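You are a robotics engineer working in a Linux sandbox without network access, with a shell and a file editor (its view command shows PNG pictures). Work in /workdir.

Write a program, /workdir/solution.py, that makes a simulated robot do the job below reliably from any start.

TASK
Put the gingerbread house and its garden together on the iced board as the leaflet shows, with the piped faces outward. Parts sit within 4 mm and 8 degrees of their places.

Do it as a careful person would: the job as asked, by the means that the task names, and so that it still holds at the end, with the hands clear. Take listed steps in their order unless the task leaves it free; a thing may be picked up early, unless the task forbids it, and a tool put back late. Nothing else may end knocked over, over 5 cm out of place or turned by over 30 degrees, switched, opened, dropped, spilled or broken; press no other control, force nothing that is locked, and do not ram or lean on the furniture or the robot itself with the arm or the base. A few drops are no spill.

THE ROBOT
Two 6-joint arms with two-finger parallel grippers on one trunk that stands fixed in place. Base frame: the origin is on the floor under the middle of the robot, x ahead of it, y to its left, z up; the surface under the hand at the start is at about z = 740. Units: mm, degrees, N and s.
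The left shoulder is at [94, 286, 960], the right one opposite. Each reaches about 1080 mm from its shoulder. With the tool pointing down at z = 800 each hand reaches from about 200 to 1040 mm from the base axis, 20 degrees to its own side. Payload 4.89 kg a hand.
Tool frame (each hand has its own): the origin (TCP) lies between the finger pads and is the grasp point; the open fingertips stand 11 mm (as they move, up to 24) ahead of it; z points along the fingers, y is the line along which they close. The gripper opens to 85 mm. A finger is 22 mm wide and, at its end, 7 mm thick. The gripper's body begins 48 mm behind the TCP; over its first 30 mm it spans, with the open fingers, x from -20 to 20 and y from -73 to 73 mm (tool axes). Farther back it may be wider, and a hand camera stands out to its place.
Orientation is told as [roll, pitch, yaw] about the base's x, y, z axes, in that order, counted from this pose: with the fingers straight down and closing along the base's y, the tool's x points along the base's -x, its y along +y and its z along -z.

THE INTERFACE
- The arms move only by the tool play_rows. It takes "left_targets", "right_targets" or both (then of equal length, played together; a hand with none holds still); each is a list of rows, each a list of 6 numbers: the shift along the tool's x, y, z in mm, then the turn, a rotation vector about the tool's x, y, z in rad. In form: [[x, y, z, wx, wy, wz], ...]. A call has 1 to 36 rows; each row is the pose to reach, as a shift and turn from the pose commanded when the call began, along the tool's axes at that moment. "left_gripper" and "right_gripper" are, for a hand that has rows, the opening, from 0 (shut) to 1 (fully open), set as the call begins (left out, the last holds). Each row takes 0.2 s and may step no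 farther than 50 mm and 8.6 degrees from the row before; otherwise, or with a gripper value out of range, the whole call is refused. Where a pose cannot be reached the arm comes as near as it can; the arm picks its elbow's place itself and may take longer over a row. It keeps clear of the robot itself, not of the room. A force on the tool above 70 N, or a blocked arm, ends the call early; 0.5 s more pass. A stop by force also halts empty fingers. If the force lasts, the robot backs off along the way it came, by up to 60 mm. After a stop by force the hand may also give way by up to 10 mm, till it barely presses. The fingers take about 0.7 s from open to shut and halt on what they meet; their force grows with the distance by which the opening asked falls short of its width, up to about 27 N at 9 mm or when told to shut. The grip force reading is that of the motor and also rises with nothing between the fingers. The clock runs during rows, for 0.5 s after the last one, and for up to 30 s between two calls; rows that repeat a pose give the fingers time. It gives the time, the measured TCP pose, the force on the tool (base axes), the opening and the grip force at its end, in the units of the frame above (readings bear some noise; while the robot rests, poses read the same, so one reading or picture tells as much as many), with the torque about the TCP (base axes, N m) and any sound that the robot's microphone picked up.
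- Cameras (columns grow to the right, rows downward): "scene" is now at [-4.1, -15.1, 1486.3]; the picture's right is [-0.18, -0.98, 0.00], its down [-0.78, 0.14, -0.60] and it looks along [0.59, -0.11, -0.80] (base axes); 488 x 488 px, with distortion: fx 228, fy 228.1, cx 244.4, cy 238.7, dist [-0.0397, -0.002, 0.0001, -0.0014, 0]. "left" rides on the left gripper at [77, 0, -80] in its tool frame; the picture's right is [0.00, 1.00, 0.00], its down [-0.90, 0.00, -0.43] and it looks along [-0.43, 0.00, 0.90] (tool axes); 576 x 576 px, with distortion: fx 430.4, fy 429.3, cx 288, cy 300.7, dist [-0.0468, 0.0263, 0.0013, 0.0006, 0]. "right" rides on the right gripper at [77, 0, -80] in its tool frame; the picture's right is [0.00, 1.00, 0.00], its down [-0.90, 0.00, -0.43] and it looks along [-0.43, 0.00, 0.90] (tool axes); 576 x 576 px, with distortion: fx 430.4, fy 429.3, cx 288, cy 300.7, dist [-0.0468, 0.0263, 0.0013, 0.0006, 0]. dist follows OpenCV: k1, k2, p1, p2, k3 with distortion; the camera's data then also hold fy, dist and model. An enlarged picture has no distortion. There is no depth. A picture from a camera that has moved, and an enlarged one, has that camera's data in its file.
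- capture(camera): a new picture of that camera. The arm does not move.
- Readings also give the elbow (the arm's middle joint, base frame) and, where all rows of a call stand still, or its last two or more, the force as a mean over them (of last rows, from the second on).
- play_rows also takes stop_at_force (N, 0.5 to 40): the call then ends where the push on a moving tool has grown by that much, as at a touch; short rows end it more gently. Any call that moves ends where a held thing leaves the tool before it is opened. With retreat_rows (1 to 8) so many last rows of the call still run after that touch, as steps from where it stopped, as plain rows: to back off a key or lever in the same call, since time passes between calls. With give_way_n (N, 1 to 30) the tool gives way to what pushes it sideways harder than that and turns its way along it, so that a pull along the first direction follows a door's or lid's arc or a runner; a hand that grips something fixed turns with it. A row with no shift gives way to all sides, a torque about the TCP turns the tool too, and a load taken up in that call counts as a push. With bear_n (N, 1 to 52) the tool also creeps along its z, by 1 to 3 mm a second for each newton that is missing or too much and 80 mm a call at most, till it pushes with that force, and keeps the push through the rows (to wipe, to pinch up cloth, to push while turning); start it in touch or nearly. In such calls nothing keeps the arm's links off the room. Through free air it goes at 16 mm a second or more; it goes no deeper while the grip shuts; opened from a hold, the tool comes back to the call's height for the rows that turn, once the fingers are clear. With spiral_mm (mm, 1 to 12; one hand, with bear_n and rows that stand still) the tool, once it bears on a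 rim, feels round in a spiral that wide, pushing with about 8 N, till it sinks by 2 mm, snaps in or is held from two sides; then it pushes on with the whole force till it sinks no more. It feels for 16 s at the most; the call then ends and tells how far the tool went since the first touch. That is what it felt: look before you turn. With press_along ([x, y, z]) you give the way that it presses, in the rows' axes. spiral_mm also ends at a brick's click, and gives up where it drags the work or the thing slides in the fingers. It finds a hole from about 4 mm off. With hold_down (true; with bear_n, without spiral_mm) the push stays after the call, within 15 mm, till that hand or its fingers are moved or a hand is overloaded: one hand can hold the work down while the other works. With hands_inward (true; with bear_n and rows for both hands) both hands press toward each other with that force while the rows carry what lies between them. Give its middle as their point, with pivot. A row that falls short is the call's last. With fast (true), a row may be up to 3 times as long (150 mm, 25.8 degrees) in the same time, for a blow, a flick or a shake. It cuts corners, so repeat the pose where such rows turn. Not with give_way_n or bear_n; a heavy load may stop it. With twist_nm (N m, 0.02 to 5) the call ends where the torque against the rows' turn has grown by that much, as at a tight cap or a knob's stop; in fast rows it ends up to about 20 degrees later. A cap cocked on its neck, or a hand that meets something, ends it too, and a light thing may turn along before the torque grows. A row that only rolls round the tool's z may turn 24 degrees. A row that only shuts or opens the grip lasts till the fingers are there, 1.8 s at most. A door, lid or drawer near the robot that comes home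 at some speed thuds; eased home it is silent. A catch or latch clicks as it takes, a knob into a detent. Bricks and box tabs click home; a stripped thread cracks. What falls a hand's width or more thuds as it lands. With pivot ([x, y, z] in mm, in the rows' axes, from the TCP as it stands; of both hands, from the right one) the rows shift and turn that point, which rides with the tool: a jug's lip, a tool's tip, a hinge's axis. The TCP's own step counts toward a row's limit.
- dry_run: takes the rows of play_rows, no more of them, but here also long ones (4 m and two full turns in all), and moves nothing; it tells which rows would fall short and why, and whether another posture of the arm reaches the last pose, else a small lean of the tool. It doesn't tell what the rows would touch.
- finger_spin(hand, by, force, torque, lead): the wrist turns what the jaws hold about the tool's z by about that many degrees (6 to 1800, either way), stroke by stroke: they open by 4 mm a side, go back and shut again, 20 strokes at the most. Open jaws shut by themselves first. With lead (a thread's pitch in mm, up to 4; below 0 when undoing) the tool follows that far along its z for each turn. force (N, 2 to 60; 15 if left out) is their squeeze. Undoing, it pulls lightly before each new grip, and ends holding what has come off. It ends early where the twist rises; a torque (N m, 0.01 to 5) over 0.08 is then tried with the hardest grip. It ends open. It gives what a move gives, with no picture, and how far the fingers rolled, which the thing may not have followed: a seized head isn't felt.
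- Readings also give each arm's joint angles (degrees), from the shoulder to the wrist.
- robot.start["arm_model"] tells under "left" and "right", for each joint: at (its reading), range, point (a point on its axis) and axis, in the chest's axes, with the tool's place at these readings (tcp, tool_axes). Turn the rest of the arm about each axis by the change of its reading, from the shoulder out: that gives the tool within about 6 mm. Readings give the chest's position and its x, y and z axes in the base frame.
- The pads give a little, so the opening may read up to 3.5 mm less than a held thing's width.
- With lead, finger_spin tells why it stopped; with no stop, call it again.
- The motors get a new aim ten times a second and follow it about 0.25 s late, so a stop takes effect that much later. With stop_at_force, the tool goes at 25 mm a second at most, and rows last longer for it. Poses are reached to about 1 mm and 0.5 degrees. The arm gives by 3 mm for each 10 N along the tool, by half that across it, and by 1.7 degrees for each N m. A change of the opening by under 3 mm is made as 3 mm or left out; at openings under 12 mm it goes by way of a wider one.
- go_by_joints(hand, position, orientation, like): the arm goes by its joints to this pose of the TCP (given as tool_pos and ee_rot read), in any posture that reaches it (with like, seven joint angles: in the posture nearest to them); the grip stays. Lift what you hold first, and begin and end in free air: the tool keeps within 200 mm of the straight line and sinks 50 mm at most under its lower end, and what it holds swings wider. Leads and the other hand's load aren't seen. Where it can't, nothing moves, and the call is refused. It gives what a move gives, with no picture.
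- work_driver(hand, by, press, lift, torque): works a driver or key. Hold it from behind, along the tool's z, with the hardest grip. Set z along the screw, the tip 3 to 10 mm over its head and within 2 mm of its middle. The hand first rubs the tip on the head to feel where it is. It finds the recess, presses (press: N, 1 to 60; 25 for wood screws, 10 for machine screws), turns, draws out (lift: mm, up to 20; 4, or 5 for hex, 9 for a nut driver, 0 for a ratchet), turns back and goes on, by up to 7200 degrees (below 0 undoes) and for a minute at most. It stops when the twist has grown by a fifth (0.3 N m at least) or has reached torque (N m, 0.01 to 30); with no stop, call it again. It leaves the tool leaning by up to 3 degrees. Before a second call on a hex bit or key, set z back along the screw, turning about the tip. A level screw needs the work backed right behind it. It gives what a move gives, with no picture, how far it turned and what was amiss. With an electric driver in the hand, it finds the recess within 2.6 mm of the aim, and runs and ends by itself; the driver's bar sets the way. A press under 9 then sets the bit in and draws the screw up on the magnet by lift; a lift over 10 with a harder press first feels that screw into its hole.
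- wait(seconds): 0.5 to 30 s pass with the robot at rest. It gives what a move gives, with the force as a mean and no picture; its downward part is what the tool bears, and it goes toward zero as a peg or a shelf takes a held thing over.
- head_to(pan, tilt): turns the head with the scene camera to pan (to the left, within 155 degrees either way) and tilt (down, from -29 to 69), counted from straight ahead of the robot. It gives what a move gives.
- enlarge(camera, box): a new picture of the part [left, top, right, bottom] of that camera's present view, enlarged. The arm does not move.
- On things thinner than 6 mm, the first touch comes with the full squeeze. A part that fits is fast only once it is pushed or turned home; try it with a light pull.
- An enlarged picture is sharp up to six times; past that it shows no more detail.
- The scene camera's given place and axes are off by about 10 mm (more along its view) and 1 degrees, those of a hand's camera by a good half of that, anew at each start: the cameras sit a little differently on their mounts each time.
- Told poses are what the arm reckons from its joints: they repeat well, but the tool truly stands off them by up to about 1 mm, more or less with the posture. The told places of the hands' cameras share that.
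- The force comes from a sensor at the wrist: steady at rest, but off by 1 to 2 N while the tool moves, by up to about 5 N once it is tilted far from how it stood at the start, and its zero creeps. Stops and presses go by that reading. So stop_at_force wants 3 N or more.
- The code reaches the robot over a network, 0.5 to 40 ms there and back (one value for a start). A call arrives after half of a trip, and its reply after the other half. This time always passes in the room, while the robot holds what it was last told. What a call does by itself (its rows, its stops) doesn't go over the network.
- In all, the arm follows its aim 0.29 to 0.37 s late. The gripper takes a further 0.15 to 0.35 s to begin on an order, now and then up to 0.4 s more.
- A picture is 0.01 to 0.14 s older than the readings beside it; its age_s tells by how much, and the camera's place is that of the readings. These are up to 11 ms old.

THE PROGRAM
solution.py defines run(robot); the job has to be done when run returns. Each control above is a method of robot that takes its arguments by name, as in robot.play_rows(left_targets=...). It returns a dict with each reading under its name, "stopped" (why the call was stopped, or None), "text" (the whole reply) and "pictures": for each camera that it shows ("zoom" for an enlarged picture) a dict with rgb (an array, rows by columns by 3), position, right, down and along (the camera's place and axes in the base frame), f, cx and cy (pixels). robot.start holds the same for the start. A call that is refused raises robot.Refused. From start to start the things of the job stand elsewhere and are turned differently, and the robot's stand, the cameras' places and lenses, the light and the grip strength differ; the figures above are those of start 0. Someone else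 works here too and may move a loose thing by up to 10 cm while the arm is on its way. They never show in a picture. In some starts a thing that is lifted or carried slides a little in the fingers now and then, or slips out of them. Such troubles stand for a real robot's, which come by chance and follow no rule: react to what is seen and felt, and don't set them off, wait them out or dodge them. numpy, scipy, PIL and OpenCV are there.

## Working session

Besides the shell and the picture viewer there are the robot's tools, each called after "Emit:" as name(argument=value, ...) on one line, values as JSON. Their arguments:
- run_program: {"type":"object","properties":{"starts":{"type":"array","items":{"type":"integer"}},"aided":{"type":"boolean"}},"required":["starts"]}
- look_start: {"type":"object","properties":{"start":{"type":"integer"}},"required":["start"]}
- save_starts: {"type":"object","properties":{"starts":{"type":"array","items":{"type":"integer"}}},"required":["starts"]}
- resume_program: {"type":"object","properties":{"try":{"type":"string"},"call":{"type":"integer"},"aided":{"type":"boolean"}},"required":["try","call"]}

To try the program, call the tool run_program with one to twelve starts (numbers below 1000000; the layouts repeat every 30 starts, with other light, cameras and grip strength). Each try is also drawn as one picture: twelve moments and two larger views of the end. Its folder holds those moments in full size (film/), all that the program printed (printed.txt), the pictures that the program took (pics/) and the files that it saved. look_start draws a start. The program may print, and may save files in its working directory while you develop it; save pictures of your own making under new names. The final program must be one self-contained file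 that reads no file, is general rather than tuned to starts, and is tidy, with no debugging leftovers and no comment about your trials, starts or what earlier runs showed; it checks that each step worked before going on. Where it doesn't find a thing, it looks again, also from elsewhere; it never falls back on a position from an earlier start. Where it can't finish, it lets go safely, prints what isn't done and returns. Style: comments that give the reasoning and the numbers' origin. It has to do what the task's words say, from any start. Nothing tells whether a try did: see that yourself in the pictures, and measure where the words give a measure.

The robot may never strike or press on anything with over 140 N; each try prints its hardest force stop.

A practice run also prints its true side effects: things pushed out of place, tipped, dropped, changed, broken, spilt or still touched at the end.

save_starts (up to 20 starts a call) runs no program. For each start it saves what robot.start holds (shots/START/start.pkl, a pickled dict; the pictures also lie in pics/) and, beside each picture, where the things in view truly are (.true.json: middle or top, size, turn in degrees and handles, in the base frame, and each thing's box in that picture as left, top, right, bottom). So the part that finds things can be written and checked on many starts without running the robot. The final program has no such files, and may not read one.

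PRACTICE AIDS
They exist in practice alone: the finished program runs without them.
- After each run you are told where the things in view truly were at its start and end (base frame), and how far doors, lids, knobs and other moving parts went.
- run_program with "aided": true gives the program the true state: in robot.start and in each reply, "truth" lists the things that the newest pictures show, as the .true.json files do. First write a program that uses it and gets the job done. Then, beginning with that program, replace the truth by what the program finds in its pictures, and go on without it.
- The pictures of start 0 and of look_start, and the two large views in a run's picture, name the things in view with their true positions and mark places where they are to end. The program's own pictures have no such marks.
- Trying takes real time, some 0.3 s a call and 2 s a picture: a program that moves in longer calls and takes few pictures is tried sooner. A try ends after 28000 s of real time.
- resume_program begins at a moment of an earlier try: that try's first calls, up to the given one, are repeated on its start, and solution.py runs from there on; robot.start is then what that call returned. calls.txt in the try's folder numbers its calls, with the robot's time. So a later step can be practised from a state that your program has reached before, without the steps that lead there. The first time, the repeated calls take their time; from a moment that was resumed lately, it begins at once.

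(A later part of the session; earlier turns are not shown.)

```bash
cd /workdir && cat src/i_job.py; cat hooks.py exp8.py exp4.py
```

```text
# --------------------------------------------------------------------- the job

TOUCH = 4.5  # N; above the force reading's error, and below what makes a biscuit slide in a light grip


class Job(Cell):
    """Takes the parts to their places, and mends what goes wrong on the way."""

    def __init__(self, robot):
        super().__init__(robot)
        self.shunned, self.done = [], []

    def measure(self, shots, part):
        """Refine the pose of a part at rest and of the stands near it; tells whether it was seen there."""
        stands = [body for body in self.kit[:3] if body.distance(apply(inv(body.pose), part.pose[None, :3, 3]))[0] < 90]
        return self.fit(shots, part, stands, RESTING.get(part.kind, SLOTTED))[part] > 0.5

    def feels(self, hand, grasp):
        """Empty jaws rest without force at the opening asked; on a part, the pads give by up to 3.5 mm."""
        return self.arms.squeeze(hand) > 0.35 and grasp.width - 3.6 < self.arms.width(hand) < grasp.width + 1.5

    def holds(self, part):
        """Whether a part is still in the hand. The light grip on a lollipop is lost in the noise, so that is looked at."""
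        if part.kind == "lollipop":
            return fit_lollipop(self.sight, [self.arms.shoot(part.hand)], part, {}, 5) > 0.4
        self.arms.wait(1.5)  # till the jaws have closed on nothing, if the part is gone
        return self.feels(part.hand, part.grasp)

    def grip(self, part, hand, grasp):
        """Grip no harder than is needed, by asking only a little less than the part's width.

        The jaws may drive all the way to what is asked. A biscuit stands 2 mm of that, a lollipop less.
        """
        first, less, enough = (1.5, 0.85, 0.9) if part.kind == "lollipop" else (2.0, 1.6, 3.0)
        self.arms.jaws(hand, grasp.width - first)
        for _ in range(3):
            if self.arms.squeeze(hand) < enough:
                felt = self.arms.width(hand)
                self.arms.jaws(hand, grasp.width + 4)  # they can't make a change of under 3 mm
                self.arms.jaws(hand, felt - less)
        return self.feels(hand, grasp)

    def withdraw(self, hand, grasp):
        self.arms.jaws(hand, grasp.opening)
        self.arms.must(self.arms.line(hand, self.arms.tools[hand] @ shift(0, 0, -BACK), 6))

    def take(self, part, move):
        """Go to a part, look at it once more, grip it and lift it free."""
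        hand, grasp, arms = move.hand, move.grasp, self.arms
        part.set(move.take.pose, part.carrier)
        arms.jaws(hand, grasp.opening)
        self.travel(hand, part.pose @ grasp.tool @ shift(0, 0, -BACK))
        if not self.measure(self.look(hand, apply(part.pose, part.middle)), part):
            raise Lost(f"the {part.name} isn't where it was")
        if part.astray(part.pose, move.take.pose) > 2:
            raise Mishap(f"the {part.name} lies differently")
        # On a lollipop, only the ball's place matters to the fingers.
        tool = frame((move.take.pose if part.kind == "lollipop" else part.pose)[:3, :3], part.pose[:3, 3]) @ grasp.tool
        arms.must(arms.line(hand, tool @ shift(0, 0, -40)))
        if arms.line(hand, tool, 5, stop_at_force=TOUCH):
            if gap(arms.tools[hand], tool)[0] > 2.5:
                arms.line(hand, tool @ shift(0, 0, -BACK), 6)
                raise Lost(f"the fingers met something on their way to the {part.name}")
            tool = arms.tools[hand] @ shift(0, 0, -1.5)  # it was only the ground under the part
        arms.settle(hand, tool)
        if not self.grip(part, hand, grasp):
            self.withdraw(hand, grasp)
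            raise Lost(f"the fingers didn't get the {part.name}")
        if grasp.width == 7:
            part.thin(arms.width(hand))
        held = inv(arms.tools[hand]) @ part.pose
        pivot = np.zeros(3) if part.kind == "lollipop" else apply(inv(held), (0, 0, 12)) * (1, 0, 1)
        part.set(shift(0, -apply(held, pivot)[1], 0) @ held, hand=hand, pivot=pivot)  # the jaws centre it
        part.grasp, tool = grasp, arms.tools[hand]
        arms.must(arms.play(hand, polyline([tool, *(shift(v) @ tool for v in move.take.way)], 8)))
        if part.kind == "lollipop" and not lolls(part, move.put.pose):  # its stick is harder to see over the board
            self.sight_in(part, None, apply(arms.tools[hand] @ part.pose, part.middle))

    def sight_in(self, part, stand, point):
        """Look at a held part and at the stand that it is to go on, and refine the poses of both."""
        if part.kind != "lollipop" and not self.feels(part.hand, part.grasp):
            raise Lost(f"the {part.name} has slipped out")
        shots = self.look(part.hand, point, 60 + part.radius * 0.7)
        start, stands = part.local, [stand] if stand else []
        across = np.abs(start[1, :3])  # between the pads it can only slide along them, and turn about this axis
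        snug = (*2 - 1.3 * across, *0.6 + across)
        shares = self.fit(shots, part, stands, snug)
        if shares[part] < 0.9 and part.kind != "lollipop":  # perhaps it has slid a long way
            near, part.local = part.local, start
            self.sight.fit(shots, [part], {part: (*12 - 11.5 * across, *0.5 + 4 * across)}, (60, 40, 25, 16, 9))
            others = self.fit(shots, part, stands, snug)
            if others[part] > shares[part] + 0.08:
                shares = others
            else:
                part.local = near
        if shares.pop(part) < 0.35 or max(shares.values(), default=1) < 0.5:
            raise Lost(f"the {part.name} or its seat isn't where it should be")

    def lay(self, part, move, seat):
        """Lay a held lollipop on its side. It settles by itself, so only the fingers have to be in the right place."""
        tool = seat.pose @ part.grasp.tool
        self.travel(move.hand, shift(move.put.way[-1]) @ tool)
        self.arms.line(move.hand, tool, 2.5, stop_at_force=TOUCH)
        part.set(seat.pose, seat.carrier)
        self.withdraw(move.hand, part.grasp)

    def put(self, part, move, seat):
        """Carry a held part to a seat, set it in by sight and touch, and let it go."""
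        hand, arms, way = move.hand, self.arms, move.put.way
        stand, lollipop = seat.carrier, part.kind == "lollipop"
        short = Z * (9 if lollipop else 0)  # a stick is checked 5 mm into its hole, while most of it can be seen

        def tool(offset=np.zeros(3)):
            return shift(offset) @ seat.pose @ inv(part.pose)

        def look():
            self.sight_in(part, stand, apply(seat.pose, part.middle) + way[0] / 2)

        def seated():
            foot = Z * part.corners[:, 2].min()
            off = apply(arms.tools[hand] @ part.pose, foot) - apply(seat.pose, foot) - short
            return off[2] < 2.5 and np.linalg.norm(off[:2]) < 5

        def mind_room():
            distance, angle = gap(part.hold().tool, move.grasp.tool)
            now = move.put._replace(pose=seat.pose)
            if (distance > 4 or angle > 5) and np.isinf(crowding(hand, part.hold(), now, self.obstacles())):
                raise Mishap(f"the {part.name} has slid in the fingers")

        def approach(offsets):
            mind_room()
            if len(offsets) > 1:
                arms.must(arms.play(hand, polyline([arms.tools[hand], *map(tool, offsets)], 8)))
            arms.settle(hand, tool(offsets[-1]))

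        def back_out(offsets):
            now = arms.tools[hand]
            ends = [shift(*v[:2], max(tool(v)[2, 3] - now[2, 3], 0)) @ now for v in offsets]
            arms.play(hand, polyline([now, *ends], 8))

        mind_room()
        self.travel(hand, tool(way[-1]))
        self.peer(part, tool(way[0]))
        look()
        try:
            approach(way[::-1])
            for attempt in range(5):
                # Feeling round would turn a lollipop in the fingers, so it is tried a little to each side instead.
                aside = heading(90 * attempt) * (1.4 if lollipop and attempt else 0)
                look()
                approach([way[0] + aside])
                if arms.line(hand, tool(short + aside), 2.5, stop_at_force=3 if lollipop else TOUCH):
                    if attempt and not lollipop and not seated():
                        arms.feel_in(hand)
                look()  # so lightly held, it may have given way unfelt
                if seated():
                    break
                back_out(way[:1])
            else:
                raise Mishap(f"the {part.name} doesn't go into its seat")
        except Mishap:
            back_out(way)
            raise
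        if lollipop:
            arms.line(hand, shift(0, 0, tool()[2, 3] - arms.tools[hand][2, 3]) @ arms.tools[hand], 2.5, stop_at_force=TOUCH)
        part.set(self.board.pose @ part.place if move.last else seat.pose, stand)  # once let go, it sinks home
        self.withdraw(hand, part.grasp)

    def astray(self, part):
        place = self.board.pose @ part.place
        if part.hand:
            return np.inf
        if part.kind == "lollipop":  # it leans in the play of its hole, and nowhere else could its ball stand so high
            return np.linalg.norm((part.pose - place)[:3, 3] / (8, 8, 3))
        return part.astray(part.pose, place)

    def check(self, part, move):
        """Measure a part that has been let go, and from further sides if there is any doubt."""
        point, start = apply(part.pose, part.middle), part.local
        shots = self.look(move.hand, point)
        if self.measure(shots, part) and (not move.last or self.astray(part) < 0.75):
            return
        shots = self.tour(move.hand, self.views(move.hand, point, 260, 3), point) + shots
        part.local = start
        if not self.measure(shots, part):
            raise Lost(f"the {part.name} isn't where it was let go")

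    def plan(self, part, others, at_first=None):
        spares = spare_rests(part, self.racks, others + (at_first or []), open_spots(self.kit))
        return plan_moves(part, final_seats(part, self.board.pose @ part.place), spares, others, self.shunned, at_first)

    def make(self, part, move):
        """Make a move. After a mishap, find out how things stand, so that the next move can be planned from there."""
        hand, at, lost = move.hand, move.take.pose, False
        seat = Body("seat", part.solids)  # it follows its stand whenever that is measured anew
        seat.set(move.put.pose, self.stand_under(move.put.pose))
        try:
            if not part.hand:
                self.watch(OTHER[hand], at[:3, 3])
                self.take(part, move)
            at = seat.pose
            self.watch(OTHER[hand], at[:3, 3])
            (self.lay if lolls(part, at) else self.put)(part, move, seat)
            self.check(part, move)
        except Mishap as mishap:
            print(f"Trying again, as {mishap}.")
            self.shunned.append((hand, at @ move.grasp.tool))
            lost = isinstance(mishap, Lost)
        self.watch(OTHER[hand], at[:3, 3])
        if part.hand and not self.holds(part):
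            part.set(self.arms.tools[hand] @ part.pose)
            self.withdraw(hand, part.grasp)
            lost = True
        if lost:
            self.search(part, self.arms.tools[hand][:3, 3])

    def clear_lollipops(self):
        """Move a lollipop to a spare rest beforehand, if the house will stand in the way of taking it."""
        for i, part in enumerate(self.parts):
            built = [Body(other.name, other.solids, pose=self.board.pose @ other.place) for other in self.parts[:i]]
            built += self.kit + self.parts[i + 1:]
            for _ in range(4 if part.kind == "lollipop" else 0):
                late = np.inf if part.hand else self.plan(part, built)[0]
                early, moves = self.plan(part, built, self.obstacles(part)) if late > 25 else (np.inf, [])
                if early + 3 >= late:
                    break
                self.make(part, moves[0])
            if part.hand:
                raise Mishap(f"there is no rest for the {part.name}")

    def build(self):
        for part in self.parts:
            allowed = 0.8  # a part that is only just within the limits is set in anew, but only once
            for _ in range(10):
                moves = self.plan(part, self.obstacles(part))[1]
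                if not moves:
                    break
                self.make(part, moves[0])
                if self.astray(part) < allowed:
                    break
                allowed = 1 if self.astray(part) < 2 else allowed
            if self.astray(part) > 2:  # if it is only a little off, the next parts can still follow
                raise Mishap(f"the {part.name} can't be brought to its place")
            if self.astray(part) < 1:
                self.done.append(part)

    def leave(self):
        """Set down what is still held, and take both hands up and away."""
        for hand in HANDS:
            part = self.load(hand)
            if part:
                above = shift(open_spots(self.kit)[0] + Z * 200) @ frame(self.arms.tools[hand][:3, :3])
                self.travel(hand, above)
                self.arms.line(hand, shift(0, 0, -190) @ above, 5, stop_at_force=TOUCH)
                part.set(self.arms.tools[hand] @ part.pose)
                self.withdraw(hand, part.grasp)
            self.watch(hand, AMID)


def run(robot):
    job = Job(robot)
    for steps in ((job.survey, job.clear_lollipops, job.build), (job.leave,)):
        try:
            for step in steps:
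                step()
        except (Mishap, robot.Refused) as trouble:
            print(f"Stopped, as {trouble}.")
    missing = [part.name for part in job.parts if part not in job.done]
    print("Not in place: " + ", ".join(missing) + "." if missing else "The house and its garden are together.")


# ---- dev hooks
import pickle, time, traceback, os
np.set_printoptions(suppress=True, precision=2, linewidth=170)
_LOG = open('log.txt', 'w'); _N = [0]; _ROBOT = [None]; _JOB = [None]; _SHOTS = {}; _TRUTH = [None]
def log(*a):
    print(*a, file=_LOG, flush=True)
def _deg(p): return to_step(p) * [1, 1, 1, 57.3, 57.3, 57.3]
def _state(S): return dict(mounts=dict(S.mounts), bodies={b.name: (b.local, b.carrier.name if b.carrier else None, b.hand) for b in S.bodies})
_shoot = Arms.shoot
def shoot(self, camera, box=None):
    s = _shoot(self, camera, box); s.n = len(_SHOTS); _SHOTS[s.n] = 1
    pickle.dump(dict(camera=camera, told=s.told, f=s.f, centre=s.centre, rgb=s.rgb.clip(0, 255).round().astype('u1'), tools=s.tools, w={h: self.width(h) for h in HANDS}, truth=_TRUTH[0]), open('s%03d.pkl' % s.n, 'wb'))
    return s
Arms.shoot = shoot
_fit = Sight.fit
def fit(self, shots, bodies, free, reaches=(10, 6, 3, 2)):
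    if not _JOB[0] or self is not _JOB[0].sight or self.doubts and len(bodies) < 9: return _fit(self, shots, bodies, free, reaches)
    a = _state(self); r = _fit(self, shots, bodies, free, reaches); b = _state(self); _N[0] += 1
    pickle.dump(dict(before=a, after=b, shots=[s.n for s in shots], bodies=[x.name for x in bodies], free={getattr(k, 'name', k): v for k, v in free.items()}, reaches=reaches), open('f%03d.pkl' % _N[0], 'wb'))
    log('   fit', _N[0], [s.n for s in shots][:3], *['%s %s %.2f;' % (k.name, _deg(inv(a['bodies'][k.name][0]) @ k.local).round(1), r.get(k, -1)) for k in free if not isinstance(k, str)], 'max %.2f' % max([v for k, v in r.items() if not k.hand] or [0]))
    return r
Sight.fit = fit
_read = Arms.read
_CALL = [0]
def read(self, reply):
    r = _read(self, reply)
    if r: log('   STOP call', _CALL[0], r[:130], reply['left_ft_force'], reply['right_ft_force'])
    if reply.get('sound'): log('   SOUND', reply['sound'])
    return r
Arms.read = read
_jaws = Arms.jaws
def jaws(self, hand, opening):
    _jaws(self, hand, opening)
    if opening < 8 or 19.9 < opening < 23: log('   jaws %.1f -> %.1f, %.1f N' % (opening, self.width(hand), self.reading[hand + '_grip_force']))
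Arms.jaws = jaws
class _Count:
    def __init__(s, r): s.r = r; s.start = r.start; s.Refused = r.Refused
    def __getattr__(s, k):
        def f(**kw):
            _CALL[0] += 1; r = getattr(s.r, k)(**kw); _TRUTH[0] = r.get('truth'); return r
        return f
def _wrap(cls, name, after=None):
    f = getattr(cls, name)
    def g(self, *a, **k):
        t = time.time(); log(name, 'call', _CALL[0], *[x.name if isinstance(x, Body) else (x.hand, 'last' if x.last else 'spare', 'tilt %d/%d' % tuple(np.degrees(np.arccos(-(s.pose @ x.grasp.tool)[2, 2].clip(-1, 1))) for s in (x.take, x.put))) if isinstance(x, Move) else x if isinstance(x, str) else '' for x in a])
        r = f(self, *a, **k)
        if after: after(self, r, *a)
        if time.time() - t > (10 if name == 'plan' else 80): log('  ', name, 'took %.0fs' % (time.time() - t))
        return r
    setattr(cls, name, g)
def _placed(job, r, part, move):
    if move.last: log('   => off', _deg(inv(job.board.pose @ part.place) @ part.pose).round(1), '%.2f' % job.astray(part))
def _surveyed(job, r):
    log('   mounts', *[_deg(job.sight.mounts[h]) for h in HANDS]); log('  ', *['%s %s %.1f;' % (b.name, b.pose[:3, 3].round(1), bearing(b.pose[:3, 0])) for b in job.kit + job.parts[-2:] if b.pose is not None])
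_wrap(Job, 'take', lambda j, r, p, m: log('   width %.1f force %.1f' % (j.arms.width(m.hand), j.arms.reading[m.hand + '_grip_force'])))
_wrap(Job, 'put'); _wrap(Job, 'lay'); _wrap(Job, 'peer', lambda j, r, p, t: log('   idle at', j.arms.tools[OTHER[p.hand]][:3, 3].round())); _wrap(Job, 'check', _placed); _wrap(Job, 'search', lambda j, r, *a: _surveyed(j, r)); _wrap(Job, 'plan', lambda j, r, *a: log('   cost %.1f moves %d' % (r[0], len(r[1])))); _wrap(Job, 'survey', _surveyed); _wrap(Arms, 'feel_in', lambda a, r, h: log('   ', str(a.reading['stopped'])[:200]))
_init = Job.__init__
def init(self, robot):
    _init(self, robot); _JOB[0] = self
Job.__init__ = init
_minit = Mishap.__init__
def minit(self, *a):
    log('MISHAP call', _CALL[0], *a); Exception.__init__(self, *a)
Mishap.__init__ = minit
_run = run
def run(robot):
    t = time.time()
    try: _run(_Count(robot))
    except Exception: log(traceback.format_exc()[-900:]); print(traceback.format_exc()[-190:])
    log('real %.0fs' % (time.time() - t))


# ---- drop experiment: pictures of fallen parts
def drops(self):
    seed = int(abs(self.board.pose[0, 3]) * 1000); rng = np.random.default_rng(seed); P = self.parts; gone = []
    picks = [P[rng.choice([7, 8, 9, 9])], *([P[6]] if rng.random() < .6 else []), P[rng.choice([4, 5])], P[rng.choice([0, 1, 2, 3])]]
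    for j, part in enumerate(picks):
        if any(np.linalg.norm((g - apply(part.pose, part.middle))[:2]) < 75 for g in gone): continue
        moves = self.plan(part, self.obstacles(part))[1]
        if not moves: continue
        move = moves[0]; hand = move.hand
        try:
            self.watch(OTHER[hand], part.pose[:3, 3]); self.take(part, move); self.watch(OTHER[hand], move.put.pose[:3, 3])
            poses = self.route(hand, shift(move.put.way[-1]) @ move.put.pose @ inv(part.pose)); k = min(int(rng.integers(3, 12)), len(poses) - 3)
            self.arms.play(hand, poses[:k]); self.arms.play(hand, poses[k:k + 3], **{hand + '_gripper': (move.grasp.width + 7) / 85})
            part.set(self.arms.tools[hand] @ part.pose); self.withdraw(hand, move.grasp); at = self.arms.tools[hand][:3, 3]; part.set(None)
            log('DROP', part.name, 'row', k, 'call', _CALL[0], at)
            shots = next(self.overviews()); call = _CALL[0]
            name = {'wall': 'gingerbread wall', 'roof': 'gingerbread roof', 'fence': 'gingerbread fence', 'tree': part.name + ' biscuit'}.get(part.kind, part.name)
            T = [t for s in shots for t in pickle.load(open('s%03d.pkl' % s.n, 'rb'))['truth'] or [] if t['name'] == name
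                 and not any(np.linalg.norm(apply(q.pose, q.middle) - t['centre']) < 12 for q in P if q.pose is not None and q.kind == part.kind)]
            near = self.circle(np.array(T[0]['centre'])) if T and T[0]['centre'][2] > 700 else []
            if T: gone.append(np.array(T[0]['centre']))
            log('   TRUE', T[:1])
            pickle.dump(dict(part=part.name, far=[s.n for s in shots], near=[s.n for s in near], state=_state(self.sight), truth=T[:1], at=at, call=call), open('drop%d.pkl' % j, 'wb'))
        except Mishap:
            return
Job.clear_lollipops = lambda self: None
Job.build = drops

def restore(robot, r):
    for c in('left','right','scene'): robot.start['pictures'][c]=robot.capture(camera=c)['pictures'][c]
    job=Job(robot)
    f=pickle.load(open(r,'rb'))['after'];B={b.name:b for b in job.sight.bodies};job.sight.mounts=dict(f['mounts']);job.sight.doubts={}
    for k,(l,c,h) in f['bodies'].items(): B[k].local,B[k].carrier,B[k].hand=l,B.get(c),h
    return job
```

```bash
cd /workdir && cat tf.py drops.py tr.py; cat ed.py; cat build.py; cat sh.sh; ls; ls tries 2>/dev/null | tail -20
```

```text
# tf.py k n : offline test of the fallen-part finder on every n-th run
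from drops import *
kk,nn=int(sys.argv[1]),int(sys.argv[2]);pat=sys.argv[3] if len(sys.argv)>3 else '042*'
runs=sorted({r for r,j in alldrops(pat)});res={}
for r in runs[kk::nn]:
    prev={}
    for _,j in [d for d in alldrops(pat) if d[0]==r]:
        S,B,p,far,near,f=getdrop(r,j);t=time.time()
        for n,v in prev.items(): B[n].set(v)
        c=Cell.__new__(Cell);c.kit=S.bodies[:4];T=np.array(f['truth'][0]['centre'])
        tr=[Traces(S,k,p.materials[0]) for k in far];pl=likely_place(tr,p,c.surroundings());t1=time.time()-t
        e0=np.linalg.norm(pl-T)
        tr+=[Traces(S,k,p.materials[0]) for k in near]
        ok=find_fallen(S,far+near,tr,p,pl if e0<60 else T);prev[p.name]=p.pose;res[r,j]=dict(prev)
        print(r[9:],j,p.name,'coarse %.0f'%e0,ok,(apply(p.pose,p.middle)-T).round(1) if ok else '',*p.debug[0],'piped %.1f'%p.debug[1],'up' if ok and p.pose[2,1]<0 else 'down','%.0f %.0fs'%(t1,time.time()-t),flush=True)
pickle.dump(res,open('found%d.pkl'%kk,'wb'))
from dev import *
def alldrops(pat='042*'):
    return [(d.split('/')[1],int(f[-5])) for d in sorted(glob.glob('runs/'+pat),key=lambda d:int(d.split('start')[1])) for f in sorted(glob.glob(d+'/drop?.pkl'))]
def getdrop(r,j):
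    f=pickle.load(open(rundir(r)+'/drop%d.pkl'%j,'rb'))
    K=[make_board(),make_house_rack(),make_garden_rack(),make_leaflet()];S=Sight(K+make_parts(*K[1:3]));B={b.name:b for b in S.bodies}
    S.mounts=dict(f['state']['mounts']);S.doubts={}
    for k,(l,c,h) in f['state']['bodies'].items(): B[k].local,B[k].carrier,B[k].hand=l,B.get(c),h
    return S,B,B[f['part']],[getshot(r,i) for i in f['far']],[getshot(r,i) for i in f['near']],f
def crop(S,k,c,rad,size,bodies=()):
    p=apply(inv(S.eye(k)),c);px=k.pixels(p);r=min(rad*k.f/p[2],287);px=px.clip(r,576-r);box=np.r_[px-r,px+r].astype(int);box[3]=box[1]+box[2]-box[0]
    return draw(S,k,list(bodies),size/(box[2]-box[0]),box=box)
if __name__=='__main__':
    ims=[];lab=[]
    for r,j in alldrops():
        S,B,p,far,near,f=getdrop(r,j)
        if not near: print(r,j,'none');continue
        t=f['truth'][0];k=min(near,key=lambda k:abs(S.eye(k)[2,2]+.75))
        ims.append(crop(S,k,t['centre'],45+p.radius,240));lab.append('%s.%d %s t%d'%(r[9:],j,p.kind,t['tilt']))
    mont(ims,7,'pics/a.png',240,lab)
# tr.py k n : offline test of plans for the fallen parts
from drops import *
kk,nn=int(sys.argv[1]),int(sys.argv[2]);res={**pickle.load(open('found0.pkl','rb')),**pickle.load(open('found1.pkl','rb'))}
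for r,j in alldrops()[kk::nn]:
    S,B,p,far,near,f=getdrop(r,j);t=time.time();K=S.bodies[:4];P=S.bodies[4:]
    p.set(res[r,j][p.name])
    for q in P[:P.index(p)]: q.set(K[0].pose@q.place if p.pose[2,3]<756 or K[0].distance(apply(inv(K[0].pose),p.pose[None,:3,3]))[0]>40 else None)
    others=[b for b in S.bodies if b is not p and b.pose is not None]
    c,mv=plan_moves(p,final_seats(p,K[0].pose@p.place),spare_rests(p,K[1:3],others,open_spots(K)),others);t1=time.time()-t;out='%.0f/%d'%(c,len(mv))
    if not mv and p.biscuit:
        m=plan_rescue(p,others,[])
        if m:
            T=m.take.pose@m.grasp.tool;h=plan_handover(p,m.hand,m.grasp,others)
            out+=' %s w%.0f slant %.0f tilt %.0f cost %.1f+%.1f; taker %.1f'%(m.hand,m.grasp.width,np.degrees(np.arccos(min(1,abs(m.grasp.tool[1,1])))),np.degrees(np.arccos(-T[2,2])),m.grasp.cost,crowding(m.hand,m.grasp,m.take,others),h[1].cost)
        else: out+=' NONE'
    print(r[9:],j,p.name,out,'%.0f %.0fs'%(t1,time.time()-t),flush=True)
def sub(f,a,b,n=1):
    f='/workdir/src/'+[x for x in __import__('os').listdir('/workdir/src') if x.startswith(f+'_')][0]
    s=open(f).read(); assert s.count(a)>=1,(f,a)
    if n==1: assert s.count(a)==1,(f,a,s.count(a))
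    open(f,'w').write(s.replace(a,b))
def cut(f,a,b,new):
    "replace from the start of a up to (not including) b"
    f='/workdir/src/'+[x for x in __import__('os').listdir('/workdir/src') if x.startswith(f+'_')][0]
    s=open(f).read(); assert s.count(a)==1,(a,s.count(a)); i=s.index(a); j=s.index(b,i) if b else len(s)
    open(f,'w').write(s[:i]+new+s[j:])
import sys,glob
fs=sorted(glob.glob('/workdir/src/*.py'))
args=sys.argv[1:]
if args and args[0].startswith('-'):
    fs=[f for f in fs if f.split('/')[-1][0]<=args[0][1]];args=args[1:]
open('/workdir/solution.py','w').write(''.join(open(f).read() for f in fs+args))
#!/bin/bash
# sh.sh RUN FROMPATTERN : compact log
awk -v p="$2" '$0~p{f=1} f' runs/*$1/log.txt | sed 's/the force on the tool changed by as much as was asked.*/touch/; s/; the commanded.*//; s/stopped in //; s/ lollipop//g; s/  */ /g; s/\[ /[/g; s/-0\. /0 /g; s/\. / /g; s/\.\]/]/g' | grep -v -E "^ mounts|^peer|^ idle|^ width|fit [0-9]+ \[[0-9, ]*\] max|fit [0-9]+ \[[0-9, ]*\] (house rack|garden rack|leaflet|board)" | sed -E 's/^ fit ([0-9]+) \[([0-9]+)[^]]*\]/ f\1 s\2/; s/ max [0-9.]+//; s/^ board.*(red \[)/ \1/' | cut -c1-${3:-150}
boardfit.py
build.py
cal0.pkl
cal0.py
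cal1.pkl
cal1.py
cal2.py
cal3.pkl
cal3.py
cal3_14_12.pkl
cal3_15_14.pkl
cal3_16_12.pkl
cal3_16_15.pkl
cal4.py
cal5.py
dev.py
diag.py
drops.py
ed.py
exp1.py
exp1b.py
exp2.py
exp3.py
exp4.py
exp5.py
exp6.py
exp7.py
exp8.py
found0.pkl
found1.pkl
geofit.py
h1.pkl
h2.pkl
hooks.py
leaf.py
lib0.py
log.txt
mont.py
o1.txt
o2.txt
pics
planall.py
planf.py
rect.py
runs
sh.sh
shots
sol_033.py
solution.py
src
src_v1
src_v2
src_v3
src_v4
src_v5
src_v6
start0
t.py
tab.py
tb.py
te.py
te2.py
tf.py
th.py
th2.py
tl.py
tn.py
tp.py
tr.py
tt.py
tw.py
v1.py
vf.py
vm.py
```

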